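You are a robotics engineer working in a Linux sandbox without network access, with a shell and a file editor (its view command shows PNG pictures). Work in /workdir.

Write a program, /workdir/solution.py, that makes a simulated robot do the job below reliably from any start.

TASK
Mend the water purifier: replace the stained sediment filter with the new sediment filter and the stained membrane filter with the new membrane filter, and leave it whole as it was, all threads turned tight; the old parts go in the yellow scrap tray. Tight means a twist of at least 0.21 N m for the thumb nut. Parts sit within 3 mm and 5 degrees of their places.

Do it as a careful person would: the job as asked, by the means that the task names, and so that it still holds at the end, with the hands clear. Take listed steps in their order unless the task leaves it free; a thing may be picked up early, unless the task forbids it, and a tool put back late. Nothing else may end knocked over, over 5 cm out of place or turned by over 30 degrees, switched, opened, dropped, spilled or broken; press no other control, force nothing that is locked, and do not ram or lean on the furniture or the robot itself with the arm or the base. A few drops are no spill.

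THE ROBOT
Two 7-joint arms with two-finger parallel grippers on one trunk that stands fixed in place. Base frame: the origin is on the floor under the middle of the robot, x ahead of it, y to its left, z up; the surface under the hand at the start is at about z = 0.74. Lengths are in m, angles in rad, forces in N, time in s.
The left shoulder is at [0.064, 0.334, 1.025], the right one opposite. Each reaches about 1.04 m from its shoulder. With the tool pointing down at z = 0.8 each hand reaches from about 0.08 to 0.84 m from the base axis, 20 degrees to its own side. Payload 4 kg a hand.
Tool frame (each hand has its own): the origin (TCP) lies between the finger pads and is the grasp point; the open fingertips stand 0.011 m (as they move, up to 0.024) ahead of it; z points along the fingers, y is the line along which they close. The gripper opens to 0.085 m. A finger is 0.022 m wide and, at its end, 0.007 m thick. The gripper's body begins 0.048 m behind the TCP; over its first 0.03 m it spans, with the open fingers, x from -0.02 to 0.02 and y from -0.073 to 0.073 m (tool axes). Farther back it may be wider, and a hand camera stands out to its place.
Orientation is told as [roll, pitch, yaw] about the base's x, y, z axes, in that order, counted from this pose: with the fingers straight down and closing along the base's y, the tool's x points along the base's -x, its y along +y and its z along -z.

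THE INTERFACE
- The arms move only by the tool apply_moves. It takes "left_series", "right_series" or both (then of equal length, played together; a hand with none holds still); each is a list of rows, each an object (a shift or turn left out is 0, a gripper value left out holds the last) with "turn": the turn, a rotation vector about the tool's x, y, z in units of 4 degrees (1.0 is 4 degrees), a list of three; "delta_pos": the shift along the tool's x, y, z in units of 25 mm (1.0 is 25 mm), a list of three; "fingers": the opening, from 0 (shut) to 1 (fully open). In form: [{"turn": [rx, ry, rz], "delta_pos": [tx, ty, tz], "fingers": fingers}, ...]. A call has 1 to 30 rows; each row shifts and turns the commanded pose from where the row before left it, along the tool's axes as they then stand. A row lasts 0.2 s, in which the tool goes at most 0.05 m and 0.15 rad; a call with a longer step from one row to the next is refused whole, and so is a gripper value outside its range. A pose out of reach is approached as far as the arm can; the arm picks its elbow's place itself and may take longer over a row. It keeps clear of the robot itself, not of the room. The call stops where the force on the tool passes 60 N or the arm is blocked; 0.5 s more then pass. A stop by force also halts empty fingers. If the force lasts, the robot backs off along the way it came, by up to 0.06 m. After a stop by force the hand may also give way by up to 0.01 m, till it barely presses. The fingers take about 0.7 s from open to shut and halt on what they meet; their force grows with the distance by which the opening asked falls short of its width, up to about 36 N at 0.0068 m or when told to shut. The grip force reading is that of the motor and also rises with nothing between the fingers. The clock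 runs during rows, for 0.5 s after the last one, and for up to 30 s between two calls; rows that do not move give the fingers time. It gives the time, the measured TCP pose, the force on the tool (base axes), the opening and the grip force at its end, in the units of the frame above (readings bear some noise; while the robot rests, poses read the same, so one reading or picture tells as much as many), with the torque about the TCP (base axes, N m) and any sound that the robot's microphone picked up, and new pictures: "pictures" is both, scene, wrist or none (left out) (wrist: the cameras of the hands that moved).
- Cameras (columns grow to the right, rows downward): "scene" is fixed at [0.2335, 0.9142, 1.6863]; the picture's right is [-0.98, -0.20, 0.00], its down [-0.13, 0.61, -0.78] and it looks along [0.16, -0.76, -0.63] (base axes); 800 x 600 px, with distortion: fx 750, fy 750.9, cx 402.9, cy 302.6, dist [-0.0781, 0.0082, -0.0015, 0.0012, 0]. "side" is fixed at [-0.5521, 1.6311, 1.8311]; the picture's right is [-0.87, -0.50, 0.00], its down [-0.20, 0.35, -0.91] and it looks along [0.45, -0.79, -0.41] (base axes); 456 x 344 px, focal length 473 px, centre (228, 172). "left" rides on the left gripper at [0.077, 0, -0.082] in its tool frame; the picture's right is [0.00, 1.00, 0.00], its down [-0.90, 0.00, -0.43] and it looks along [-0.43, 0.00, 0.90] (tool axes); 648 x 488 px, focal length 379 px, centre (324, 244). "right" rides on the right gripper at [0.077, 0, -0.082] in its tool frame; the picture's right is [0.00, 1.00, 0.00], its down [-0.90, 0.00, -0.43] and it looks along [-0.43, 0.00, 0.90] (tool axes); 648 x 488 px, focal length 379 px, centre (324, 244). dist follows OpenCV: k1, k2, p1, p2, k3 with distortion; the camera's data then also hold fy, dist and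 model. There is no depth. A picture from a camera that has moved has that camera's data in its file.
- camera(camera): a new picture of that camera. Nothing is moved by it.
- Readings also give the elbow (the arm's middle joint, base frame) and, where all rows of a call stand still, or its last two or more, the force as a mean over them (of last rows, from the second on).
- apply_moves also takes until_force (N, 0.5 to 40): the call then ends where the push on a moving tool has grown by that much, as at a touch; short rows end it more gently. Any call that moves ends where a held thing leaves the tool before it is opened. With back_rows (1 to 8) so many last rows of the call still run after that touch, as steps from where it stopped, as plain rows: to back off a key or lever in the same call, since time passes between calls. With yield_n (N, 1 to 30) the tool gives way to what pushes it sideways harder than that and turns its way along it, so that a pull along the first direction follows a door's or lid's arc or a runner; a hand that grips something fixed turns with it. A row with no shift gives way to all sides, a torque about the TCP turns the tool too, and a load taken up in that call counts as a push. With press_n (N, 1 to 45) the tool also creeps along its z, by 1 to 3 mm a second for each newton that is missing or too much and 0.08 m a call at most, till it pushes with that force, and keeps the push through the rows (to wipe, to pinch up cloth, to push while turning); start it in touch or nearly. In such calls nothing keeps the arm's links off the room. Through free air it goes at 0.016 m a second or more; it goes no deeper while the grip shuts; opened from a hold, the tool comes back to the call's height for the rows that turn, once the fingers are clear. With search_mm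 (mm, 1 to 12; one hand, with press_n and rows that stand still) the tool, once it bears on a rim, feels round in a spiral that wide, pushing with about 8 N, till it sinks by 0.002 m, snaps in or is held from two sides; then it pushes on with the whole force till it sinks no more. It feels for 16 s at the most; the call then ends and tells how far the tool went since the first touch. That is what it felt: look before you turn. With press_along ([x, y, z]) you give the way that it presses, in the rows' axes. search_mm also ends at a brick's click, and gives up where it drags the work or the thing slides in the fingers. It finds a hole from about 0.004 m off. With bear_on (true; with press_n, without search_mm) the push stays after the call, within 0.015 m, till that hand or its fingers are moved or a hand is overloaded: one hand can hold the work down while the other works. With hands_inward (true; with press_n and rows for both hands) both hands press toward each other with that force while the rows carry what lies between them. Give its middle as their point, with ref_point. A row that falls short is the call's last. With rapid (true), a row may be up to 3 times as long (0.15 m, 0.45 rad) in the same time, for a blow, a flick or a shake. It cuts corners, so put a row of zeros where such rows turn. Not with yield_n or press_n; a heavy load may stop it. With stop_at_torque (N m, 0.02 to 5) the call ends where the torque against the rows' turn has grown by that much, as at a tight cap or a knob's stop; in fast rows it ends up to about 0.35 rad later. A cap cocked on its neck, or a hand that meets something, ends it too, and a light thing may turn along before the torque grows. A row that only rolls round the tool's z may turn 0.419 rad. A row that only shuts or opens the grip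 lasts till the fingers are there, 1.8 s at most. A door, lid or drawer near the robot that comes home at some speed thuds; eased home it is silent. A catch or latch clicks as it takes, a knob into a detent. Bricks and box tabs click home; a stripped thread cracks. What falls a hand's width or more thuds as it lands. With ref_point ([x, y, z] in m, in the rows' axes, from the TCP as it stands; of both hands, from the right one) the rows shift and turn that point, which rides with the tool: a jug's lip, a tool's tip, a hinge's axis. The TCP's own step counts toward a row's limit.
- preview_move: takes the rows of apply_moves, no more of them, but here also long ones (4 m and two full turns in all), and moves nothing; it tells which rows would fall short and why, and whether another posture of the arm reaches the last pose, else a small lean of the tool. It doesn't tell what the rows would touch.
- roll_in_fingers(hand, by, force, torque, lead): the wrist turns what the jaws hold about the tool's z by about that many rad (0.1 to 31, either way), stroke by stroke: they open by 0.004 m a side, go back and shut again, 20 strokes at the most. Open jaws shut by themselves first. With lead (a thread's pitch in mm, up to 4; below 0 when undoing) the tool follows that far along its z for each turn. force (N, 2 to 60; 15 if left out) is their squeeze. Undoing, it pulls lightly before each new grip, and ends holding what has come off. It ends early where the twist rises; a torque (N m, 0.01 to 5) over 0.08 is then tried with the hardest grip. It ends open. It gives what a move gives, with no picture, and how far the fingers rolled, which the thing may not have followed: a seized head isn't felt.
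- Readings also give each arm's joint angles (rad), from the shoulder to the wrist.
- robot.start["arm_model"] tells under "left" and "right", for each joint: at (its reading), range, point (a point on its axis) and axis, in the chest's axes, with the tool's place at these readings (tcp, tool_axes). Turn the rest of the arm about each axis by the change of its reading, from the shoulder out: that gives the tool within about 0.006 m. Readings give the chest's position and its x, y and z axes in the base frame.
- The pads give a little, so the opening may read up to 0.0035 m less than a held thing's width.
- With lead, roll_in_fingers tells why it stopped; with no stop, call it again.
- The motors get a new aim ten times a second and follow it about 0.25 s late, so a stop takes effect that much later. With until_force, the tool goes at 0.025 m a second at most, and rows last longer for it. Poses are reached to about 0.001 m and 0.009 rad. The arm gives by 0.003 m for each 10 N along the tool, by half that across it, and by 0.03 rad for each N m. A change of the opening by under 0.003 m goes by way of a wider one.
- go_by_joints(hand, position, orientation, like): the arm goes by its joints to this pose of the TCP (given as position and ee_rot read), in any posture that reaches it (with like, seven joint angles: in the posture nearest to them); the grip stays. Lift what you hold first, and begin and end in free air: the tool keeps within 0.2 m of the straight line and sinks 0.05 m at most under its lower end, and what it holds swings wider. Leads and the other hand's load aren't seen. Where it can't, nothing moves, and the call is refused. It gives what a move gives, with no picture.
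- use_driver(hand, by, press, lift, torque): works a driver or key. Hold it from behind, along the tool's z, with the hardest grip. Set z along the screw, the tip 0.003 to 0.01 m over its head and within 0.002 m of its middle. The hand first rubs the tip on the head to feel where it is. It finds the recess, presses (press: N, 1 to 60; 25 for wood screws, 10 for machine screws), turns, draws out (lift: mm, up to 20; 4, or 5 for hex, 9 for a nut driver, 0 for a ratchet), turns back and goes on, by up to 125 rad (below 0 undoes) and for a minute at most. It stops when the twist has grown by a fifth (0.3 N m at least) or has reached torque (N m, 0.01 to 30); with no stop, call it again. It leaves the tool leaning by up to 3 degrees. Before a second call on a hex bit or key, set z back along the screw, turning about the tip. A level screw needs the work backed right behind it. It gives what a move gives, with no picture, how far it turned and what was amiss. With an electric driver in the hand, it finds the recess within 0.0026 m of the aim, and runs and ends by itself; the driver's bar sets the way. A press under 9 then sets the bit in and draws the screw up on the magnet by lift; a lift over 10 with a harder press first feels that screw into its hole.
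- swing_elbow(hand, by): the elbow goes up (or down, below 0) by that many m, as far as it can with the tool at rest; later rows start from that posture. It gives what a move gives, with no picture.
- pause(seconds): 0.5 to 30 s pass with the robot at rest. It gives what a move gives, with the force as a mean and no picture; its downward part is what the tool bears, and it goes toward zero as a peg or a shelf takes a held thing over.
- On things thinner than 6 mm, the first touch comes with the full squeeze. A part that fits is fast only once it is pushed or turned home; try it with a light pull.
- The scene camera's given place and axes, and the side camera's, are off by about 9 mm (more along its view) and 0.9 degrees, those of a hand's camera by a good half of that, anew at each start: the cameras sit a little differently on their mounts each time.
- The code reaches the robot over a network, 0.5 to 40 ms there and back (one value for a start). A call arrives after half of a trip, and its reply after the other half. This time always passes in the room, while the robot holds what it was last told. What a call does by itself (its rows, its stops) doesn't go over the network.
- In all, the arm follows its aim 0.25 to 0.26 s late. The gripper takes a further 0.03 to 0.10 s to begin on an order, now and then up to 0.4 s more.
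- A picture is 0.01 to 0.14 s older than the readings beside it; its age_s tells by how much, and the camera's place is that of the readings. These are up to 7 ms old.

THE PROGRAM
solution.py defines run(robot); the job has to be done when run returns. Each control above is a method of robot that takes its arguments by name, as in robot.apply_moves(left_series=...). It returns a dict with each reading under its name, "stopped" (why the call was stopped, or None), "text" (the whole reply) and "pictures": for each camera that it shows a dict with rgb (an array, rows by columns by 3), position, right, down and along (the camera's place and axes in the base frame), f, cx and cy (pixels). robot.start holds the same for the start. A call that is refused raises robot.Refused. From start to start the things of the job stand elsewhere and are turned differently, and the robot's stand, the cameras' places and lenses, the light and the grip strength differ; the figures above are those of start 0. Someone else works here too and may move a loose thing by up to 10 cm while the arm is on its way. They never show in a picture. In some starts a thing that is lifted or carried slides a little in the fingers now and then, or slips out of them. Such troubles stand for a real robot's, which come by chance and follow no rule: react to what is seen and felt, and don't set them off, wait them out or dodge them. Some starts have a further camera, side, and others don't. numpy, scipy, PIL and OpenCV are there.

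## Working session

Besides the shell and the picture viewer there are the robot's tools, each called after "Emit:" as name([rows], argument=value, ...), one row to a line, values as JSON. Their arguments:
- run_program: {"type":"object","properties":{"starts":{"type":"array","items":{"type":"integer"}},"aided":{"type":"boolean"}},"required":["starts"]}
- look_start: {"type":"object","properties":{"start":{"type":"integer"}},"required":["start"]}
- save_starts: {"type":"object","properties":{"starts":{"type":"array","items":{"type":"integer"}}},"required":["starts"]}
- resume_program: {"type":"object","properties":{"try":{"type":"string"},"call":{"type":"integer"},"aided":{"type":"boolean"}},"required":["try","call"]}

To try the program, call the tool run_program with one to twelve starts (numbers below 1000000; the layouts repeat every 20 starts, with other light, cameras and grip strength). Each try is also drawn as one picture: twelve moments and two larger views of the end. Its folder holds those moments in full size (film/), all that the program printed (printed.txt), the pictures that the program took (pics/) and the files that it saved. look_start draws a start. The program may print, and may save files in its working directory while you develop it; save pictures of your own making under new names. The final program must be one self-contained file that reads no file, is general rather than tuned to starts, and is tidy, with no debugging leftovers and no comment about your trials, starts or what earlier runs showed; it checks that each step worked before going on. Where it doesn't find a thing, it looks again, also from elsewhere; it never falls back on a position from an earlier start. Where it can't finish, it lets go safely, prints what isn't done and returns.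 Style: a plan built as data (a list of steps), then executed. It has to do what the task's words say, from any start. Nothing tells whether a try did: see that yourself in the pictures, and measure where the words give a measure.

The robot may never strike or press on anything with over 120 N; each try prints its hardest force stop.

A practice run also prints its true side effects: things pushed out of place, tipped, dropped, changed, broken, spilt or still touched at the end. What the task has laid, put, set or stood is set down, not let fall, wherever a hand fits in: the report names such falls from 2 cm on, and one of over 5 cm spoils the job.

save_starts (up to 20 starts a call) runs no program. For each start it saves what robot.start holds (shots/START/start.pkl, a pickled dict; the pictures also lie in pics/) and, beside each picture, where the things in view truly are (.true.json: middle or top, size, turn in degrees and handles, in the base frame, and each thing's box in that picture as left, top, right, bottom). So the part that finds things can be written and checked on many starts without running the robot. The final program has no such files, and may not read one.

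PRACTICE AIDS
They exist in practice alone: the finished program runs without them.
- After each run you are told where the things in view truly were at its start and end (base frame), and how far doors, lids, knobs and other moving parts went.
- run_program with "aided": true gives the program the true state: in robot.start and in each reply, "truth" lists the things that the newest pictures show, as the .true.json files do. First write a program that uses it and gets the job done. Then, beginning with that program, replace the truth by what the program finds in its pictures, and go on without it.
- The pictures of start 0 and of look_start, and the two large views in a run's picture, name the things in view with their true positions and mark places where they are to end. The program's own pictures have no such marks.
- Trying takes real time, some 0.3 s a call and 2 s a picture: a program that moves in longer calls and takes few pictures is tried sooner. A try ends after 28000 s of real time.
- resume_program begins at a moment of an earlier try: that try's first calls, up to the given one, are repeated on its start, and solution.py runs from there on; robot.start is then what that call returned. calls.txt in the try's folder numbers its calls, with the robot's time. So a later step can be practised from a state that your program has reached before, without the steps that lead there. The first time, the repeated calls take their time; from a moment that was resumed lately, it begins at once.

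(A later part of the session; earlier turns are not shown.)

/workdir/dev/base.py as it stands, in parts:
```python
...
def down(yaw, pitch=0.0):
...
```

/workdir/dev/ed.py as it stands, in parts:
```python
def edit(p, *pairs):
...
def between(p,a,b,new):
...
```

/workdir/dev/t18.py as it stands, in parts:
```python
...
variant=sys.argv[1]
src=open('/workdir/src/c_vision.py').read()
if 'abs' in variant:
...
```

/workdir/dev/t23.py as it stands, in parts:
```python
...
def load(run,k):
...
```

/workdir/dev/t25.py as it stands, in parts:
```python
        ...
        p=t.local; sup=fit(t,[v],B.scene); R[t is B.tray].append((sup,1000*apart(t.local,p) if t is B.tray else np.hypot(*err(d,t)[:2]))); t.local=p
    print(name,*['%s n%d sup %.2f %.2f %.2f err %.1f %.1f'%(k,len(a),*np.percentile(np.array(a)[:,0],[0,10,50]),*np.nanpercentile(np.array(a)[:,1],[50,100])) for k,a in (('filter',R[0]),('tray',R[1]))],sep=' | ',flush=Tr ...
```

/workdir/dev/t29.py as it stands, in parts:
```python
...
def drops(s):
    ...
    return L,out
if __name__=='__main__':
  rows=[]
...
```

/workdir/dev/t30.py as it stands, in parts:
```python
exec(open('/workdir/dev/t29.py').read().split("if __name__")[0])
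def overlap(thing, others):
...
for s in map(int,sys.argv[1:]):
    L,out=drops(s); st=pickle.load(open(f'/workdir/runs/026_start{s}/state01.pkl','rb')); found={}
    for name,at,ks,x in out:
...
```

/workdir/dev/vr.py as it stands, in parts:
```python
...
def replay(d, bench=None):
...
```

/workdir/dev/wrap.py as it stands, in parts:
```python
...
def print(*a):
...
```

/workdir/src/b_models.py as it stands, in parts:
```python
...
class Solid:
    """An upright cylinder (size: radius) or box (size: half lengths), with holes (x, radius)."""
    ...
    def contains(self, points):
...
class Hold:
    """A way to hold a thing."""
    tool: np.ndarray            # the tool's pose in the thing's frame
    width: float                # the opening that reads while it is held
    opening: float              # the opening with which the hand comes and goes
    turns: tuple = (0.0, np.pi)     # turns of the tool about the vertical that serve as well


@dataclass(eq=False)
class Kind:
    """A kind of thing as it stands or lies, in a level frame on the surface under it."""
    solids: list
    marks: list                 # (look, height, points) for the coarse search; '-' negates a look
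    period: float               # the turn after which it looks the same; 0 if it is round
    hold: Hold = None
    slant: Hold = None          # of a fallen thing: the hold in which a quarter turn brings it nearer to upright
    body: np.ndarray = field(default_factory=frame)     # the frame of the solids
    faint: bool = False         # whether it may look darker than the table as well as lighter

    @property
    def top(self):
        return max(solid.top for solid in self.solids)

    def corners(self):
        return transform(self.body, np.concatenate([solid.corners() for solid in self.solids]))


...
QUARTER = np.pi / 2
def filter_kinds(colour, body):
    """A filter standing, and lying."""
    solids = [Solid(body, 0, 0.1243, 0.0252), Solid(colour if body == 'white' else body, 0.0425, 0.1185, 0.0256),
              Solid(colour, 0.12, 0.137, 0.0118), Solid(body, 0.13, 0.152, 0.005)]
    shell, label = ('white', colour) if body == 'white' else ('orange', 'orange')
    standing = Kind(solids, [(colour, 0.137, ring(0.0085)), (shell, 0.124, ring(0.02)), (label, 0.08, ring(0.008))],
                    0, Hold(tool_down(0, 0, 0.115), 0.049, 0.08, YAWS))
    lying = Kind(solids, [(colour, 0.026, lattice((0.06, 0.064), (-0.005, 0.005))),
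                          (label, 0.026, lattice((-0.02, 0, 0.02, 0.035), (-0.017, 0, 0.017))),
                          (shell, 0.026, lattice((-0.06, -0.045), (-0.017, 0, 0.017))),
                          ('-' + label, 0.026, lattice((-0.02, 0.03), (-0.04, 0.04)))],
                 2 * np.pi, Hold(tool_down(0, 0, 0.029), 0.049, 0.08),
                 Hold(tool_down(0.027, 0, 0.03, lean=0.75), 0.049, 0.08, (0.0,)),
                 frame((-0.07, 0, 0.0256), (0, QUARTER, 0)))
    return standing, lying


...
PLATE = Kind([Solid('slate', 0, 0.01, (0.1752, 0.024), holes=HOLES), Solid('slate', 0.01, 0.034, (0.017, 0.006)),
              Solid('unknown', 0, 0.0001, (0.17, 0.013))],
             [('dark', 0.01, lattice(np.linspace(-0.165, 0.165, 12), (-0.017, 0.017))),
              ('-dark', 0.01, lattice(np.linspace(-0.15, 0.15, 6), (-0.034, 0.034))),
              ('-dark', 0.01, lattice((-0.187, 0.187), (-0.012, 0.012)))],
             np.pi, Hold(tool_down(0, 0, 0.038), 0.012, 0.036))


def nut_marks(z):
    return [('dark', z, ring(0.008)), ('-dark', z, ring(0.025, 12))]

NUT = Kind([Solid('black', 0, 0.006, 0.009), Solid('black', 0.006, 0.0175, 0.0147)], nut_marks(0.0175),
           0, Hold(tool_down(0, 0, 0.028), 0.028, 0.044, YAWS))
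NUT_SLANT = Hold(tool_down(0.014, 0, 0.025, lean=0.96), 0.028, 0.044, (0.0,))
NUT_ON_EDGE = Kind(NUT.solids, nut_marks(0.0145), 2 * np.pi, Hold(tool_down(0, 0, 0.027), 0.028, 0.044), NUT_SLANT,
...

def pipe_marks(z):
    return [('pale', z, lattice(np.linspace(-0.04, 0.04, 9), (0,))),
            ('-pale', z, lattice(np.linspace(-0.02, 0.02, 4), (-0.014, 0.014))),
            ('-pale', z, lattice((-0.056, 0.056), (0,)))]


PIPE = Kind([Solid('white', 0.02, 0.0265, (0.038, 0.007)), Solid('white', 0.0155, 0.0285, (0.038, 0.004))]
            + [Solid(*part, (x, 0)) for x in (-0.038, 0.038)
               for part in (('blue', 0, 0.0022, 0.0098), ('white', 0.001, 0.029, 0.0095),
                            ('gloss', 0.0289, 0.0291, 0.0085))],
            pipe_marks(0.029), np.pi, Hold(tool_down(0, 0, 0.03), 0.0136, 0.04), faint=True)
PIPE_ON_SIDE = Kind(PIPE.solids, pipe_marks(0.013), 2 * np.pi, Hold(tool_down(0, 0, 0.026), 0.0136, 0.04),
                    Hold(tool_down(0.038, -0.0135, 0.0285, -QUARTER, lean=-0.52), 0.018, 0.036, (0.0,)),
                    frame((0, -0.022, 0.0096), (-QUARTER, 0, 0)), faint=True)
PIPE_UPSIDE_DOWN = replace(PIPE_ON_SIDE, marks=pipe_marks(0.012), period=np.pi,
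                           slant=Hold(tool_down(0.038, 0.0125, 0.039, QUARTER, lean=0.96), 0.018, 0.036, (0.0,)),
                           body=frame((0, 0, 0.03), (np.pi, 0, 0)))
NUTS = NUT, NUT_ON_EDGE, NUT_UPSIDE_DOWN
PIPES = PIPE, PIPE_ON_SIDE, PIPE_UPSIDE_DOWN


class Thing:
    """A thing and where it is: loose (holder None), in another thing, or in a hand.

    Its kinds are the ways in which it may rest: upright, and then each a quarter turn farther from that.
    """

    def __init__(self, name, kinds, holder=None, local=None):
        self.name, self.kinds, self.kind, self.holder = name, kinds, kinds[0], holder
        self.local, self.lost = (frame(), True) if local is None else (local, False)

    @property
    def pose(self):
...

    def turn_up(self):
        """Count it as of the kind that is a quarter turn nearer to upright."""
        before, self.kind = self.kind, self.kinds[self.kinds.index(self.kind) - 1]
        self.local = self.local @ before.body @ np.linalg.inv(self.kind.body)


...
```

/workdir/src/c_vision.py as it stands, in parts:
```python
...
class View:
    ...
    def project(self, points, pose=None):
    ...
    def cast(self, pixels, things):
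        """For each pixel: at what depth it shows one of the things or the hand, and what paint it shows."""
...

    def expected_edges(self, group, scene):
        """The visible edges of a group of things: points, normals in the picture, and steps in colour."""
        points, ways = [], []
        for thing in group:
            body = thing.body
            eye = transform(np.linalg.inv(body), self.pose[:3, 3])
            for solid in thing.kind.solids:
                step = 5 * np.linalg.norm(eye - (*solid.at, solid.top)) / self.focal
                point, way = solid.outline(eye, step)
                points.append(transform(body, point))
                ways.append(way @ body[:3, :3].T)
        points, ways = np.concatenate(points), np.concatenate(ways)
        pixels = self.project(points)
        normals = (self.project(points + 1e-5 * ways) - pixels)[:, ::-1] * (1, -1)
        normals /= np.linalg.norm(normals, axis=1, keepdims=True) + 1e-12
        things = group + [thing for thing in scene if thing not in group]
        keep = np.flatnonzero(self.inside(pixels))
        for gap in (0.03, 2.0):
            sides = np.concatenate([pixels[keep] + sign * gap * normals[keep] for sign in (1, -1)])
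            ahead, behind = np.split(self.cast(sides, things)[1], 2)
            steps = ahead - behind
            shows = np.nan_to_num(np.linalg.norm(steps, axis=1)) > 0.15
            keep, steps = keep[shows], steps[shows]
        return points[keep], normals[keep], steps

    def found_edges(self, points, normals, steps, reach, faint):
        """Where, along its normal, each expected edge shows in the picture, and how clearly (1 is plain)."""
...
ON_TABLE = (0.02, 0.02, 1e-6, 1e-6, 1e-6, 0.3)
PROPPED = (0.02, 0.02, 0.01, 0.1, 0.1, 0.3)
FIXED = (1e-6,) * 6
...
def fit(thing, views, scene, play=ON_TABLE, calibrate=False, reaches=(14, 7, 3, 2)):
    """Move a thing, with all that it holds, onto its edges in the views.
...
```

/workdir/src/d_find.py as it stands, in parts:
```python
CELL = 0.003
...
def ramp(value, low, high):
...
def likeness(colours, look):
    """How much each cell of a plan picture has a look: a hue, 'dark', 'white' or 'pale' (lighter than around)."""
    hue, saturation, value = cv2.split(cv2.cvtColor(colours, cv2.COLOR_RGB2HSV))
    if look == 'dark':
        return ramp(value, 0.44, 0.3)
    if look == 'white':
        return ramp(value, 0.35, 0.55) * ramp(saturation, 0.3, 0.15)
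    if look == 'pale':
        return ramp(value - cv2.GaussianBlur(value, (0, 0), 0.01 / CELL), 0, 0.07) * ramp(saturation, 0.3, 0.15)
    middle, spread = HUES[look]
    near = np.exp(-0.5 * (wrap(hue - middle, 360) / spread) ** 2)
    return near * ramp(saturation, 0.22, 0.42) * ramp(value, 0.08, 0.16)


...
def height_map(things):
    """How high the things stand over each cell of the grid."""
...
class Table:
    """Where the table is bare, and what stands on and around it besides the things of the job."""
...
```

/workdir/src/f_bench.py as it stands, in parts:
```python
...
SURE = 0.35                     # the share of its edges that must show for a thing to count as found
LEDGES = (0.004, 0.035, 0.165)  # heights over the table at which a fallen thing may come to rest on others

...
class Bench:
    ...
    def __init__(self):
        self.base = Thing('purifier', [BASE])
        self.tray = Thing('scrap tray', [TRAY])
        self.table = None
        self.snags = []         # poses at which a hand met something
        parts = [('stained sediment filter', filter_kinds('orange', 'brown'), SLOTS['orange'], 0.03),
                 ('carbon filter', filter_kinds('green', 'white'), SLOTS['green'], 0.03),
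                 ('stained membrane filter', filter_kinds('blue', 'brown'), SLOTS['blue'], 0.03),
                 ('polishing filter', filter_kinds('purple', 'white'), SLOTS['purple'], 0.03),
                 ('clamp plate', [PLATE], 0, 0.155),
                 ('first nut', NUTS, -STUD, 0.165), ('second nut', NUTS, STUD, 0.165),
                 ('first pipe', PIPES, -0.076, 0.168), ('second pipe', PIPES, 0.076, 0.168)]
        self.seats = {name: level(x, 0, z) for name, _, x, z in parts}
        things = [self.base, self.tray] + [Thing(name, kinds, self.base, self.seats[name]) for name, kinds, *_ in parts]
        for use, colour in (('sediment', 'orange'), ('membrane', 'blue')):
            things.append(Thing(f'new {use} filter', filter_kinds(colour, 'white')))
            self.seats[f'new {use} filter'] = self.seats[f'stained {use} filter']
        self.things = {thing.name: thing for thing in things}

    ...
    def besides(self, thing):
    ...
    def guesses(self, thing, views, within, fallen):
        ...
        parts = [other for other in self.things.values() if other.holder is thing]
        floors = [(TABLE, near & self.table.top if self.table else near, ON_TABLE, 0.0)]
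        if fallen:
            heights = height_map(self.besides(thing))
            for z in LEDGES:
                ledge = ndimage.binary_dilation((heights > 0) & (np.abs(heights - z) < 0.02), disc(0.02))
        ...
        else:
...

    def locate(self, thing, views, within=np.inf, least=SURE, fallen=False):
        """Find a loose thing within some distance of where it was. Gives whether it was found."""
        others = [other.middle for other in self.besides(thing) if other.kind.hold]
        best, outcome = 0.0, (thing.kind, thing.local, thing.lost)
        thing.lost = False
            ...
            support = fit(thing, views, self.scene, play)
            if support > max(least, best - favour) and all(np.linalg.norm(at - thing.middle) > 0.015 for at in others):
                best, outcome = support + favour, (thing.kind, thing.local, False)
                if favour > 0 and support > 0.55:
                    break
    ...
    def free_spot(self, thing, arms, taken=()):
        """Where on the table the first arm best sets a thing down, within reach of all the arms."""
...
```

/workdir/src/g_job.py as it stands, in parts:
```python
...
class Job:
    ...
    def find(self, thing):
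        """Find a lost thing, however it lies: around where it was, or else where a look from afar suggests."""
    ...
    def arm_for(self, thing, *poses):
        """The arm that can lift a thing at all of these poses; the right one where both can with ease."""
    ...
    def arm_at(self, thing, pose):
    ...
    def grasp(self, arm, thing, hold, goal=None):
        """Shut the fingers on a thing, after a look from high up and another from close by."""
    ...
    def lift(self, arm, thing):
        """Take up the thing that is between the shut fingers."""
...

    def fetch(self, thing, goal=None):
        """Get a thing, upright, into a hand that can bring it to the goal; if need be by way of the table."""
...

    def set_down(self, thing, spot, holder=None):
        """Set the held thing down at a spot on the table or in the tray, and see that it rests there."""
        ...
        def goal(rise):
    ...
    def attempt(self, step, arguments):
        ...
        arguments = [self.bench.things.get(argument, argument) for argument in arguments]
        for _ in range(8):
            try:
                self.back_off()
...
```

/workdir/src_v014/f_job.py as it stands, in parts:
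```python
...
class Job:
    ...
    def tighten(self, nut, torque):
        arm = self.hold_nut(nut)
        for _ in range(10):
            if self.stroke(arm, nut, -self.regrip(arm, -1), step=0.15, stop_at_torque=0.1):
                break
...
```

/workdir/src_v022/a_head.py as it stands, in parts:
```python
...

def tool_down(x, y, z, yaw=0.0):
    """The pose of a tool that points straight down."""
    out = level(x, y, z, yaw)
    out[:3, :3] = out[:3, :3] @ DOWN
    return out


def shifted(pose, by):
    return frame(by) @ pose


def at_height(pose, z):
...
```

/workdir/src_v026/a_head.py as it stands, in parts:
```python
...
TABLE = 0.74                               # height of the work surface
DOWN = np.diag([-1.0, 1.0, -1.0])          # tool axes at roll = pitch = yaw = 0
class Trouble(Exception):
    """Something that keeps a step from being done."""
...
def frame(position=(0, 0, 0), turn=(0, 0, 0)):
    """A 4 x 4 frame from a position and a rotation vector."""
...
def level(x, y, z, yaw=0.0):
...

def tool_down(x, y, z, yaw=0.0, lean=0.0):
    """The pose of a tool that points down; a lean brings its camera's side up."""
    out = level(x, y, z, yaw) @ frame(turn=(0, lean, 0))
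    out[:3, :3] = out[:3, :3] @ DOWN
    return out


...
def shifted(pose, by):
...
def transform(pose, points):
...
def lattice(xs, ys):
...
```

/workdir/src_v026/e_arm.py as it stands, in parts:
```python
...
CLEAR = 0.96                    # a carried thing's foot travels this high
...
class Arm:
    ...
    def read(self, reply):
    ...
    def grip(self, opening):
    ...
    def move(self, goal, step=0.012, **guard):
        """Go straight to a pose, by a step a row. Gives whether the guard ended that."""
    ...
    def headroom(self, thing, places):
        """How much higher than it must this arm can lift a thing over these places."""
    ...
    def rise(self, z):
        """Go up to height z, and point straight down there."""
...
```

```bash
cd /workdir; python3 - <<'E'
exec(open('dev/ed.py').read())
edit('src/a_head.py',
('''def tool_down(x, y, z, yaw=0.0, lean=0.0):
    """The pose of a tool that points down; a lean brings its camera's side up."""
    out = level(x, y, z, yaw) @ frame(turn=(0, lean, 0))
    out[:3, :3] = out[:3, :3] @ DOWN
    return out
''','''def tool_down(x, y, z, yaw=0.0):
    """The pose of a tool that points down."""
    out = level(x, y, z, yaw)
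    out[:3, :3] = out[:3, :3] @ DOWN
    return out


def slanted(point, back, roll=0.0, pitch=0.0):
    """The pose of a tool that aims at a point from so far back, turned from the vertical."""
    return frame(point, (roll, pitch, 0)) @ tool_down(0, 0, back)
'''))
edit('src/b_models.py',
("""    turns: tuple = (0.0, np.pi)     # turns of the tool about the vertical that serve as well
""","""    turns: tuple = (0.0, np.pi)     # turns of the tool about the vertical that serve as well
    topple: float = None        # of a hold that turns a fallen thing up: the rest of the turn, which it makes by itself
"""),
("# of a fallen thing: the hold in which a quarter turn brings it nearer to upright","# of a fallen thing: the hold that turns it up, if the first one does not"),
("Hold(tool_down(0.027, 0, 0.03, lean=0.75), 0.049, 0.08, (0.0,)),","Hold(slanted((0.027, 0, 0.03), 0, pitch=0.75), 0.049, 0.08, (0.0,), 0.0),"),
("""             np.pi, Hold(tool_down(0, 0, 0.038), 0.012, 0.036))
""","""             np.pi, Hold(tool_down(0, 0, 0.038), 0.012, 0.036))
PLATE_TIPPED = Kind(PLATE.solids, [(look, 0.025, points * (1, 0.75)) for look, _, points in PLATE.marks], 2 * np.pi,
                    Hold(slanted((0, 0.0112, 0.0318), 0.024, roll=-0.644), 0.01, 0.028, (0.0,), 0.7),
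                    body=frame((0, 0, 0.0252), (-2.214, 0, 0)))
"""),
("NUT_SLANT = Hold(tool_down(0.014, 0, 0.025, lean=0.96), 0.028, 0.044, (0.0,))","NUT_SLANT = Hold(slanted((0, 0, 0.015), 0.0175, pitch=0.96), 0.028, 0.044, (0.0,), 0.0)"),
("""    Its kinds are the ways in which it may rest: upright, and then each a quarter turn farther from that.""","""    Its kinds are the ways in which it may rest: upright, and then each a turn farther from that."""),
("""    def turn_up(self):
        \"\"\"Count it as of the kind that is a quarter turn nearer to upright.\"\"\"
        before, self.kind = self.kind, self.kinds[self.kinds.index(self.kind) - 1]
        self.local = self.local @ before.body @ np.linalg.inv(self.kind.body)
""","""    def turn_up(self, topple):
        \"\"\"Count it as of the next kind toward upright, and as having toppled that way about its x axis.\"\"\"
        before, self.kind = self.kind, self.kinds[self.kinds.index(self.kind) - 1]
        middle = frame((0, 0, self.kind.top / 2))
        self.local = self.local @ before.body @ middle @ frame(turn=(topple, 0, 0))
        self.local = self.local @ np.linalg.inv(self.kind.body @ middle)
"""))
between('src/b_models.py',"def pipe_marks","NUTS = NUT,",'''def pipe_marks(z):
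    return [('pale', z, lattice(np.linspace(-0.04, 0.04, 9), (0,))),
            ('-pale', z, lattice(np.linspace(-0.02, 0.02, 4), (-0.014, 0.014))),
            ('-pale', z, lattice((-0.056, 0.056), (0,)))]


PIPE = Kind([Solid('white', 0.02, 0.0265, (0.038, 0.007)), Solid('white', 0.0155, 0.0285, (0.038, 0.004))]
            + [Solid(*part, (x, 0)) for x in (-0.038, 0.038)
               for part in (('blue', 0, 0.0022, 0.0098), ('white', 0.001, 0.029, 0.0095),
                            ('gloss', 0.0289, 0.0291, 0.0085))],
            pipe_marks(0.029), np.pi, Hold(tool_down(0, 0, 0.03), 0.0136, 0.04), faint=True)
PIPE_ON_SIDE = Kind(PIPE.solids, pipe_marks(0.013) + [('pale', 0.016, lattice((-0.038, 0.038), (-0.015, -0.008)))],
                    2 * np.pi, Hold(tool_down(0, 0, 0.026), 0.0136, 0.04),
                    Hold(slanted((0, 0, 0.0096), 0.019, roll=-0.2), 0.0136, 0.028, (0.0,), 0.32),
                    frame((0, -0.022, 0.0096), (-QUARTER, 0, 0)), faint=True)
PIPE_UPSIDE_DOWN = Kind(PIPE.solids + [Solid(paint, -depth, 0, radius, (x, 0)) for x in (-0.038, 0.038)
                                       for paint, depth, radius in (('white', 0.001, 0.0095), ('black', 0.0011, 0.005))],
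                        pipe_marks(0.012) + [('dark', 0.03, lattice((-0.038, 0.038), (0,)))],
                        np.pi, Hold(tool_down(0, 0, 0.027), 0.0136, 0.028, topple=0.55),
                        body=frame((0, 0, 0.029), (np.pi, 0, 0)), faint=True)
''')
edit('src/c_vision.py',
("""        for gap in (0.03, 2.0):
            sides = np.concatenate([pixels[keep] + sign * gap * normals[keep] for sign in (1, -1)])
            ahead, behind = np.split(self.cast(sides, things)[1], 2)
            steps = ahead - behind
            shows = np.nan_to_num(np.linalg.norm(steps, axis=1)) > 0.15
            keep, steps = keep[shows], steps[shows]
""","""        for gap in (0.03, 2.0):
            steps, shows = self.steps(pixels[keep], gap * normals[keep], things)
            keep, steps = keep[shows], steps[shows]
"""),
("""    def expected_edges(self""","""    def steps(self, pixels, gaps, things):
        \"\"\"The steps in colour that the things make across these pixels, and which of them are plain to see.\"\"\"
        ahead, behind = np.split(self.cast(np.concatenate([pixels + gaps, pixels - gaps]), things)[1], 2)
        return ahead - behind, np.nan_to_num(np.linalg.norm(ahead - behind, axis=1)) > 0.15

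    def expected_edges(self"""))
edit('src/d_find.py',
("""a hue, 'dark', 'white' or 'pale' (lighter than around).""","""a hue, 'white', or 'dark' or 'pale' against its surround."""),
("return ramp(value, 0.44, 0.3)","return ramp(value / (cv2.GaussianBlur(value, (0, 0), 0.035 / CELL) + 0.01), 0.8, 0.5)"))
edit('src/f_bench.py',
("LEDGES = (0.004, 0.035, 0.165)  #","LEDGES = (0.035, 0.165)         #"),
("('clamp plate', [PLATE], 0, 0.155)","('clamp plate', [PLATE, PLATE_TIPPED], 0, 0.155)"),
("""        floors = [(TABLE, near & self.table.top if self.table else near, ON_TABLE, 0.0)]
        if fallen:
            heights = height_map(self.besides(thing))
""","""        near &= self.table.top if self.table else True
        floors = [(TABLE, near, ON_TABLE, 0.0)]
        if fallen:
            heights = height_map(self.besides(thing))
            floors.append((TABLE + 0.008, near, PROPPED, -0.15))
"""),
("""        others = [other.middle for other in self.besides(thing) if other.kind.hold]
""",""),
("""            if support > max(least, best - favour) and all(np.linalg.norm(at - thing.middle) > 0.015 for at in others):
""","""            if support > max(least, best - favour) and (favour > 0 or self.stands_out(thing, views)):
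"""),
("""    def locate(self""","""    def stands_out(self, thing, views):
        \"\"\"Whether a thing is clear of the others, and shows enough edges that they do not account for.\"\"\"
        others, corners = self.besides(thing), thing.kind.solids[0].corners()
        core = transform(thing.body, (corners + corners.mean(0)) / 2)
        if any(solid.contains(transform(np.linalg.inv(other.body), core)).any()
               for other in others for solid in other.kind.solids):
            return False
        own = []
        for view in views:
            points, normals, steps = view.expected_edges([thing], self.scene)
            if len(points):
                clear = view.found_edges(points, normals, steps, 2, thing.kind.faint)[1]
                own += list((clear > 0.5) & ~view.steps(view.project(points), 3 * normals, others)[1])
        return sum(own) > 0.4 * len(own) + 5

    def locate(self"""))
between('src/g_job.py',"    def fetch(self","    def set_down(self",'''    def pick_up(self, arm, thing, hold, goal=None):
        self.grasp(arm, thing, hold, goal)
        self.lift(arm, thing)
        if hold.topple is not None:
            thing.turn_up(hold.topple)

    def fetch(self, thing, goal=None):
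        """Get a thing, upright, into a hand that can bring it to the goal; if need be by way of the table."""
        for _ in range(12):
            arm = thing.holder
            if arm not in self.arms:
                arm = goal is not None and self.arm_for(thing, thing.pose, goal) or self.arm_at(thing, thing.pose)
                self.pick_up(arm, thing, thing.kind.hold, goal)
            elif arm.hold is not thing.kinds[0].hold:
                self.set_down(thing, self.bench.free_spot(thing, [arm]))
                if arm.hold.topple is None:
                    self.pick_up(arm, thing, thing.kind.slant)
                else:
                    self.find(thing)
            elif goal is not None and arm.headroom(thing, goal[:2, 3]) < 0:
                self.set_down(thing, self.bench.free_spot(thing, [arm, self.arm_at(thing, goal)]))
            else:
                return arm
        raise Trouble(f'the {thing.name} does not stand up')

    def let_go(self, arm, thing):
        """Open the fingers and leave; a slanted hand makes room for its lower finger, and backs out."""
        arm.held, hold = None, arm.hold
        if hold.topple is not None:
            arm.move(shifted(arm.aim, (0, 0, abs(arm.aim[2, 1]) * (hold.opening - hold.width) / 2)))
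        arm.grip(hold.opening)
        if hold.topple is not None:
            arm.move(arm.aim @ frame((0, 0, -0.04)), step=0.003)
        arm.rise(CLEAR + thing.hang)

''')
edit('src/g_job.py',("for _ in range(8):\n            try:","for _ in range(10):\n            try:"))
E
grep -n "lean=" src/*.py dev/x5.py
cat > dev/t31.py <<'E'
exec(open('/workdir/dev/t29.py').read().split("if __name__")[0])
import time
for s in map(int,sys.argv[1:]):
    L,out=drops(s); st=pickle.load(open(f'/workdir/runs/026_start{s}/state01.pkl','rb')); found={}
    for name,at,ks,x in out:
        views=[replay(L[k])[1] for k in ks]; b,_=replay(L[ks[0]])
        b.table=Table.__new__(Table); vars(b.table).update(st['table'])
        for nm,(k,loc) in found.items():
            t=b.things[nm]; t.kind,t.local,t.lost,t.holder=t.kinds[k],loc,False,None
        thing=b.things[name]; t0=time.time()
        ok=b.locate(thing,views,0.2,fallen=True); t0=time.time()-t0
        e=np.linalg.norm(thing.middle-x['centre']); tilt=np.degrees(np.arccos(np.clip(thing.body[2,2],-1,1)))
        good=ok and e<0.006 and abs(tilt-x['tilt'])<25
        if good: found[name]=(thing.kinds.index(thing.kind),thing.pose)
        print('OK ' if good else 'BAD' if ok else 'MISS',s,name,'tilt %.0f/%s e %.1f'%(tilt,x['tilt'],e*1000),'%.0fs'%t0, '' if not ok else 'sup %.2f'%fit(thing,views,b.scene,FIXED,reaches=(2,)),flush=True)
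E
export OMP_NUM_THREADS=1; (python3 dev/t31.py 1 4 7 10 > /tmp/a.txt 2>&1 & python3 dev/t31.py 14 15 16 19 > /tmp/b.txt 2>&1; wait); cat /tmp/a.txt /tmp/b.txt | grep -v '^OK.*/0 '; cat /tmp/a.txt /tmp/b.txt | grep -c OK
```

```text
Still running in the background as job /tmp/bash_jobs.1000/92619c5bdcf1 (pid 7533).
```

```bash
cat /tmp/bash_jobs.1000/92619c5bdcf1/stdout /tmp/bash_jobs.1000/92619c5bdcf1/stderr
```

```text
BAD 1 second pipe tilt 0/0 e 7.2 64s sup 0.09
OK  1 new membrane filter tilt 75/75 e 1.5 19s sup 0.66
OK  4 clamp plate tilt 127/127 e 0.7 28s sup 0.72
MISS 4 new membrane filter tilt 0/117 e 295.4 19s 
OK  7 first pipe tilt 90/90 e 0.7 31s sup 0.61
MISS 7 new membrane filter tilt 0/90 e 361.9 19s 
OK  10 clamp plate tilt 6/6 e 1.0 27s sup 0.90
MISS 14 first pipe tilt 0/180 e 193.3 40s 
BAD 14 second pipe tilt 175/90 e 226.7 56s sup 0.97
BAD 14 clamp plate tilt 136/127 e 27.5 38s sup 0.52
OK  14 new membrane filter tilt 90/90 e 1.7 26s sup 0.59
OK  15 second pipe tilt 90/90 e 1.3 66s sup 0.67
OK  15 second nut tilt 168/169 e 0.8 23s sup 0.94
OK  15 clamp plate tilt 123/123 e 0.8 27s sup 0.77
OK  15 new membrane filter tilt 90/90 e 2.0 21s sup 0.73
OK  16 second pipe tilt 90/90 e 1.1 32s sup 0.64
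MISS 16 first nut tilt 0/90 e 1453.3 19s 
OK  16 second nut tilt 180/180 e 0.8 21s sup 0.96
MISS 16 clamp plate tilt 0/87 e 201.0 26s 
BAD 16 new membrane filter tilt 90/100 e 8.6 18s sup 0.43
OK  19 second pipe tilt 180/180 e 1.7 30s sup 0.94
BAD 19 first nut tilt 0/90 e 5.3 20s sup 0.59
BAD 19 second nut tilt 0/81 e 35.3 24s sup 0.48
OK  19 clamp plate tilt 9/9 e 1.2 30s sup 0.87
OK  19 new membrane filter tilt 90/90 e 1.6 22s sup 0.63
36
```

```bash
cd /workdir; ls; ls src dev; wc -l src/*; cat dev/build.sh; cat src/a_head* src/b_models*
```

```text
dev
pics
runs
shots
solution.py
src
src_v014
src_v022
src_v026
start0
dev:
base.py
bench0.pkl
bench1.pkl
bench10.pkl
bench11.pkl
bench12.pkl
bench13.pkl
bench14.pkl
bench15.pkl
bench16.pkl
bench17.pkl
bench18.pkl
bench19.pkl
bench2.pkl
bench3.pkl
bench4.pkl
bench5.pkl
bench6.pkl
bench7.pkl
bench8.pkl
bench9.pkl
build.sh
e1.py
e10.py
e12.py
e13.py
e2.py
e3.py
e4.py
e5.py
e6.py
e7.py
e8.py
e9.py
ed.py
elb.py
feat1.pkl
feat14.pkl
kin.py
l.sh
last.sh
lay.py
mont.py
mount0.pkl
mount1.pkl
mount10.pkl
mount11.pkl
mount12.pkl
mount13.pkl
mount14.pkl
mount15.pkl
mount16.pkl
mount17.pkl
mount18.pkl
mount19.pkl
mount2.pkl
mount3.pkl
mount4.pkl
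mount5.pkl
mount6.pkl
mount7.pkl
mount8.pkl
mount9.pkl
pipes.pkl
show.py
t1.py
t10.py
t11.py
t12.py
t13.py
t14.py
t15.py
t16.py
t17.py
t18.py
t19.py
t2.py
t20.py
t21.py
t22.py
t23.py
t24.py
t25.py
t26.py
t27.py
t28.py
t29.py
t3.py
t30.py
t31.py
t4.py
t5.py
t6.py
t7.py
t8.py
t9.py
vr.py
vt.py
wrap.py
x1.py
x2.py
x3.py
x4.py
x5.py
x6.py
x7.py

src:
a_head.py
b_models.py
c_vision.py
d_find.py
e_arm.py
f_bench.py
g_job.py
   95 src/a_head.py
  253 src/b_models.py
  166 src/c_vision.py
  122 src/d_find.py
  222 src/e_arm.py
  199 src/f_bench.py
  472 src/g_job.py
 1529 total
#!/bin/bash
# build.sh [final] | build.sh dev [RESUME state file] [STOP index]
cd /workdir; cat src/*.py > solution.py
if [ "$1" != final ]; then cat dev/wrap.py >> solution.py; echo "RESUME, STOP = '$2', ${3:-0}" >> solution.py; fi
python3 -c "import ast;ast.parse(open('solution.py').read())" && wc -l solution.py
"""Mend the water purifier: replace its sediment filter and its membrane filter.

The hand cameras find each thing by fitting a model of plain solids to the edges in
their pictures. The job itself is the list PLAN near the end of this file.
"""
from dataclasses import dataclass, field, replace

import cv2
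import numpy as np
from scipy import ndimage
from scipy.optimize import least_squares
from scipy.spatial.transform import Rotation

TABLE = 0.74                               # height of the work surface
DOWN = np.diag([-1.0, 1.0, -1.0])          # tool axes at roll = pitch = yaw = 0


class Trouble(Exception):
    """Something that keeps a step from being done."""


# ---------------------------------------------------------------- frames

def frame(position=(0, 0, 0), turn=(0, 0, 0)):
    """A 4 x 4 frame from a position and a rotation vector."""
    out = np.eye(4)
    out[:3, :3] = Rotation.from_rotvec(turn).as_matrix()
    out[:3, 3] = position
    return out


def level(x, y, z, yaw=0.0):
    return frame((x, y, z), (0, 0, yaw))


def tool_down(x, y, z, yaw=0.0):
    """The pose of a tool that points down."""
    out = level(x, y, z, yaw)
    out[:3, :3] = out[:3, :3] @ DOWN
    return out


def slanted(point, back, roll=0.0, pitch=0.0):
    """The pose of a tool that aims at a point from so far back, turned from the vertical."""
    return frame(point, (roll, pitch, 0)) @ tool_down(0, 0, back)


def plumb(tool):
    return tool_down(*tool[:3, 3], heading(tool))


def shifted(pose, by):
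    return frame(by) @ pose


def at_height(pose, z):
    return shifted(pose, (0, 0, z - pose[2, 3]))


def transform(pose, points):
    return points @ pose[:3, :3].T + pose[:3, 3]


def turned(points, yaw):
    return points @ level(0, 0, 0, yaw)[:2, :2].T


def turn_between(a, b):
    """The rotation vector, in the base frame, that turns frame a into frame b."""
    return Rotation.from_matrix(b[:3, :3] @ a[:3, :3].T).as_rotvec()


def heading(pose):
    """The yaw of a thing or a tool, read from its y axis."""
    return np.arctan2(-pose[0, 1], pose[1, 1])


def wrap(angle, period=2 * np.pi):
    return (angle + period / 2) % period - period / 2


def apart(a, b):
    """The level distance between two frames."""
    return np.hypot(*(a[:2, 3] - b[:2, 3]))


def ring(radius, count=8, x=0.0):
    angles = np.arange(count) * 2 * np.pi / count
    return np.c_[x + radius * np.cos(angles), radius * np.sin(angles)]


def lattice(xs, ys):
    return np.array([(x, y) for x in xs for y in ys], float)


# ---------------------------------------------------------------- models

PAINT = {'table': (0.62, 0.62, 0.62), 'white': (0.95, 0.95, 0.95), 'steel': (0.7, 0.7, 0.7),
         'slate': (0.27, 0.28, 0.3), 'black': (0.15, 0.15, 0.16), 'brown': (0.5, 0.32, 0.18),
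         'orange': (0.85, 0.45, 0.15), 'green': (0.2, 0.58, 0.33), 'blue': (0.15, 0.42, 0.75),
         'purple': (0.45, 0.25, 0.58), 'yellow': (0.8, 0.71, 0.4), 'ochre': (0.46, 0.34, 0.1),
         'gloss': (1.2, 1.2, 1.2), 'unknown': (np.nan,) * 3}
HUES = {'orange': (24, 12), 'yellow': (48, 10), 'green': (145, 25), 'blue': (213, 16), 'purple': (275, 22)}


@dataclass
class Solid:
    """An upright cylinder (size: radius) or box (size: half lengths), with holes (x, radius)."""
    paint: str
    bottom: float
    top: float
    size: object
    at: tuple = (0.0, 0.0)
    holes: tuple = ()

    def hit(self, eye, rays):
        """How far each ray from the eye goes till it meets the solid, and how well lit it is there."""
        start = eye - (*self.at, 0)

        def slab(axis, low, high):
            return np.sort((np.array([[low], [high]]) - start[axis]) / rays[:, axis], axis=0)

        def tube(x, radius):
            offset = start[:2] - (x, 0)
            a, b = (rays[:, :2] ** 2).sum(1), rays[:, :2] @ offset
            root = np.sqrt(b * b - a * (offset @ offset - radius ** 2))
            return np.array([-b - root, -b + root]) / a

        with np.errstate(all='ignore'):
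            spans = [slab(2, self.bottom, self.top)]
            if np.isscalar(self.size):
                spans.append(tube(0, self.size))
            else:
                spans += [slab(axis, -half, half) for axis, half in enumerate(self.size)]
            near, far = np.max([s[0] for s in spans], 0), np.min([s[1] for s in spans], 0)
            light = np.ones(len(rays))
            for hole in self.holes:
                enter, leave = tube(*hole)
                within = (enter < near) & (near < leave)
                near[within], light[within] = leave[within], 0.6
            return np.where((near < far) & (near > 0), near, np.inf), light

    def contains(self, points):
        x, y, z = (points - (*self.at, 0)).T
        within = np.hypot(x, y) < self.size if np.isscalar(self.size) else (np.abs(np.c_[x, y]) < self.size).all(1)
        for at, radius in self.holes:
            within &= np.hypot(x - at, y) > radius
        return within & (self.bottom < z) & (z < self.top)

    def corners(self):
        """Points that span the solid."""
        outline = ring(self.size, 12) if np.isscalar(self.size) else lattice((-1, 1), (-1, 1)) * self.size
        return np.array([(*xy, z) for xy in outline + self.at for z in (self.bottom, self.top)])

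    def outline(self, eye, step):
        """Points, with their directions, on the lines that may show as edges from the eye."""
        rims, posts = [], []
        circles = list(self.holes)
        if np.isscalar(self.size):
            circles.append((0, self.size))
            away = eye[:2] - self.at
            if np.hypot(*away) > self.size:
                angles = np.arctan2(away[1], away[0]) + np.array([-1, 1]) * np.arccos(self.size / np.hypot(*away))
                posts = self.size * np.c_[np.cos(angles), np.sin(angles)]
        else:
            corners = np.array([(-1, -1), (1, -1), (1, 1), (-1, 1)]) * self.size
            for a, b in zip(corners, np.roll(corners, 1, 0)):
                length = np.hypot(*(b - a))
                along = np.arange(0.005, length - 0.0049, step)[:, None]
                rims.append((a + along * (b - a) / length, np.tile((b - a) / length, (len(along), 1))))
        for x, radius in circles:
            unit = ring(1, int(max(8, 2 * np.pi * radius / step)))
            rims.append((radius * unit + (x, 0), unit[:, ::-1] * (-1, 1)))
        lines = [np.c_[xy, np.full(len(xy), z), way, np.zeros(len(xy))]
                 for xy, way in rims for z in (self.bottom, self.top)]
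        lines += [[(*xy, z, 0, 0, 1)] for xy in posts for z in np.arange(self.bottom + step, self.top, 2 * step)]
        lines = np.concatenate(lines)
        return lines[:, :3] + (*self.at, 0), lines[:, 3:]


@dataclass(eq=False)
class Hold:
    """A way to hold a thing."""
    tool: np.ndarray            # the tool's pose in the thing's frame
    width: float                # the opening that reads while it is held
    opening: float              # the opening with which the hand comes and goes
    turns: tuple = (0.0, np.pi)     # turns of the tool about the vertical that serve as well
    topple: float = None        # of a hold that turns a fallen thing up: the rest of the turn, which it makes by itself


@dataclass(eq=False)
class Kind:
    """A kind of thing as it stands or lies, in a level frame on the surface under it."""
    solids: list
    marks: list                 # (look, height, points) for the coarse search; '-' negates a look
    period: float               # the turn after which it looks the same; 0 if it is round
    hold: Hold = None
    slant: Hold = None          # of a fallen thing: the hold that turns it up, if the first one does not
    body: np.ndarray = field(default_factory=frame)     # the frame of the solids
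    faint: bool = False         # whether it may look darker than the table as well as lighter

    @property
    def top(self):
        return max(solid.top for solid in self.solids)

    def corners(self):
        return transform(self.body, np.concatenate([solid.corners() for solid in self.solids]))


YAWS = np.radians(np.arange(0, 360, 15))
QUARTER = np.pi / 2


def filter_kinds(colour, body):
    """A filter standing, and lying."""
    solids = [Solid(body, 0, 0.1243, 0.0252), Solid(colour if body == 'white' else body, 0.0425, 0.1185, 0.0256),
              Solid(colour, 0.12, 0.137, 0.0118), Solid(body, 0.13, 0.152, 0.005)]
    shell, label = ('white', colour) if body == 'white' else ('orange', 'orange')
    standing = Kind(solids, [(colour, 0.137, ring(0.0085)), (shell, 0.124, ring(0.02)), (label, 0.08, ring(0.008))],
                    0, Hold(tool_down(0, 0, 0.115), 0.049, 0.08, YAWS))
    lying = Kind(solids, [(colour, 0.026, lattice((0.06, 0.064), (-0.005, 0.005))),
                          (label, 0.026, lattice((-0.02, 0, 0.02, 0.035), (-0.017, 0, 0.017))),
                          (shell, 0.026, lattice((-0.06, -0.045), (-0.017, 0, 0.017))),
                          ('-' + label, 0.026, lattice((-0.02, 0.03), (-0.04, 0.04)))],
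                 2 * np.pi, Hold(tool_down(0, 0, 0.029), 0.049, 0.08),
                 Hold(slanted((0.027, 0, 0.03), 0, pitch=0.75), 0.049, 0.08, (0.0,), 0.0),
                 frame((-0.07, 0, 0.0256), (0, QUARTER, 0)))
    return standing, lying


def walls(paint, top, x, y, thickness):
    half = thickness / 2
    return [wall for side in (-1, 1) for wall in (Solid(paint, 0, top, (half, y), (side * (x - half), 0)),
                                                  Solid(paint, 0, top, (x, half), (0, side * (y - half))))]


SLOTS = {'orange': -0.114, 'green': -0.038, 'blue': 0.038, 'purple': 0.114}
STUD = 0.16
BASE = Kind([Solid('white', 0, 0.031, (0.1793, 0.0544))]
            + [Solid(colour, 0.03, 0.048, 0.031, (x, 0), ((0, 0.026),)) for colour, x in SLOTS.items()]
            + [Solid('steel', 0.03, 0.178, 0.004, (x, 0)) for x in (-STUD, STUD)]
            + [Solid('blue', 0.03, 0.042, 0.0076, (x, 0.038)) for x in (-STUD, STUD)],
            [(colour, 0.045, ring(0.028, x=x)) for colour, x in SLOTS.items()], 2 * np.pi)
TRAY = Kind([Solid('ochre', 0, 0.004, (0.072, 0.097)), *walls('ochre', 0.0445, 0.073, 0.098, 0.001),
             *walls('yellow', 0.045, 0.075, 0.1, 0.003)],
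            [('yellow', 0.045, lattice((-0.065, 0, 0.065), (-0.09, -0.03, 0.03, 0.09))),
             ('-yellow', 0.045, lattice((-0.09, 0.09), (-0.08, 0, 0.08))),
             ('-yellow', 0.045, lattice((-0.055, 0, 0.055), (-0.115, 0.115)))], np.pi)
HOLES = tuple((x, 0.0122) for x in SLOTS.values()) + ((-STUD, 0.0048), (STUD, 0.0048))
PLATE = Kind([Solid('slate', 0, 0.01, (0.1752, 0.024), holes=HOLES), Solid('slate', 0.01, 0.034, (0.017, 0.006)),
              Solid('unknown', 0, 0.0001, (0.17, 0.013))],
             [('dark', 0.01, lattice(np.linspace(-0.165, 0.165, 12), (-0.017, 0.017))),
              ('-dark', 0.01, lattice(np.linspace(-0.15, 0.15, 6), (-0.034, 0.034))),
              ('-dark', 0.01, lattice((-0.187, 0.187), (-0.012, 0.012)))],
             np.pi, Hold(tool_down(0, 0, 0.038), 0.012, 0.036))
PLATE_TIPPED = Kind(PLATE.solids, [(look, 0.025, points * (1, 0.75)) for look, _, points in PLATE.marks], 2 * np.pi,
                    Hold(slanted((0, 0.0112, 0.0318), 0.024, roll=-0.644), 0.01, 0.028, (0.0,), 0.7),
                    body=frame((0, 0, 0.0252), (-2.214, 0, 0)))


def nut_marks(z):
    return [('dark', z, ring(0.008)), ('-dark', z, ring(0.025, 12))]


NUT = Kind([Solid('black', 0, 0.006, 0.009), Solid('black', 0.006, 0.0175, 0.0147)], nut_marks(0.0175),
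           0, Hold(tool_down(0, 0, 0.028), 0.028, 0.044, YAWS))
NUT_SLANT = Hold(slanted((0, 0, 0.015), 0.0175, pitch=0.96), 0.028, 0.044, (0.0,), 0.0)
NUT_ON_EDGE = Kind(NUT.solids, nut_marks(0.0145), 2 * np.pi, Hold(tool_down(0, 0, 0.027), 0.028, 0.044), NUT_SLANT,
                   frame((-0.012, 0, 0.0145), (0, QUARTER, 0)))
NUT_UPSIDE_DOWN = replace(NUT, marks=nut_marks(0.0115), hold=replace(NUT.hold, tool=tool_down(0, 0, 0.0255)),
                          slant=NUT_SLANT, body=frame((0, 0, 0.0175), (0, np.pi, 0)))


def pipe_marks(z):
    return [('pale', z, lattice(np.linspace(-0.04, 0.04, 9), (0,))),
            ('-pale', z, lattice(np.linspace(-0.02, 0.02, 4), (-0.014, 0.014))),
            ('-pale', z, lattice((-0.056, 0.056), (0,)))]


PIPE = Kind([Solid('white', 0.02, 0.0265, (0.038, 0.007)), Solid('white', 0.0155, 0.0285, (0.038, 0.004))]
            + [Solid(*part, (x, 0)) for x in (-0.038, 0.038)
               for part in (('blue', 0, 0.0022, 0.0098), ('white', 0.001, 0.029, 0.0095),
                            ('gloss', 0.0289, 0.0291, 0.0085))],
            pipe_marks(0.029), np.pi, Hold(tool_down(0, 0, 0.03), 0.0136, 0.04), faint=True)
PIPE_ON_SIDE = Kind(PIPE.solids, pipe_marks(0.013) + [('pale', 0.016, lattice((-0.038, 0.038), (-0.015, -0.008)))],
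                    2 * np.pi, Hold(tool_down(0, 0, 0.026), 0.0136, 0.04),
                    Hold(slanted((0, 0, 0.0096), 0.019, roll=-0.2), 0.0136, 0.028, (0.0,), 0.32),
                    frame((0, -0.022, 0.0096), (-QUARTER, 0, 0)), faint=True)
PIPE_UPSIDE_DOWN = Kind(PIPE.solids + [Solid(paint, -depth, 0, radius, (x, 0)) for x in (-0.038, 0.038)
                                       for paint, depth, radius in (('white', 0.001, 0.0095), ('black', 0.0011, 0.005))],
                        pipe_marks(0.012) + [('dark', 0.03, lattice((-0.038, 0.038), (0,)))],
                        np.pi, Hold(tool_down(0, 0, 0.027), 0.0136, 0.028, topple=0.55),
                        body=frame((0, 0, 0.029), (np.pi, 0, 0)), faint=True)
NUTS = NUT, NUT_ON_EDGE, NUT_UPSIDE_DOWN
PIPES = PIPE, PIPE_ON_SIDE, PIPE_UPSIDE_DOWN


class Thing:
    """A thing and where it is: loose (holder None), in another thing, or in a hand.

    Its kinds are the ways in which it may rest: upright, and then each a turn farther from that.
    """

    def __init__(self, name, kinds, holder=None, local=None):
        self.name, self.kinds, self.kind, self.holder = name, kinds, kinds[0], holder
        self.local, self.lost = (frame(), True) if local is None else (local, False)

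    @property
    def pose(self):
        return self.local if self.holder is None else self.holder.pose @ self.local

    @property
    def body(self):
        return self.pose @ self.kind.body

    @property
    def middle(self):
        return transform(self.body, np.array([0, 0, self.kind.top / 2]))

    @property
    def hang(self):
        """How far below the TCP it reaches when it is carried."""
        return self.kinds[0].hold.tool[2, 3]

    def put(self, pose, holder=None):
        self.holder = holder
        self.local = pose if holder is None else np.linalg.inv(holder.pose) @ pose

    def lose(self):
        self.put(self.pose)
        self.lost = True

    def turn_up(self, topple):
        """Count it as of the next kind toward upright, and as having toppled that way about its x axis."""
        before, self.kind = self.kind, self.kinds[self.kinds.index(self.kind) - 1]
        middle = frame((0, 0, self.kind.top / 2))
        self.local = self.local @ before.body @ middle @ frame(turn=(topple, 0, 0))
        self.local = self.local @ np.linalg.inv(self.kind.body @ middle)


def finger_solids(opening):
    """The fingers in the tool frame, a little too large."""
    inner = opening / 2
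    return [solid for side in (-1, 1) for solid in (
        Solid('unknown', -0.03, 0.026, (0.012, 0.009), (0, side * (inner + 0.008))),
        Solid('unknown', -0.06, -0.008, (0.021, 0.04), (0, side * (inner + 0.04))))]
```

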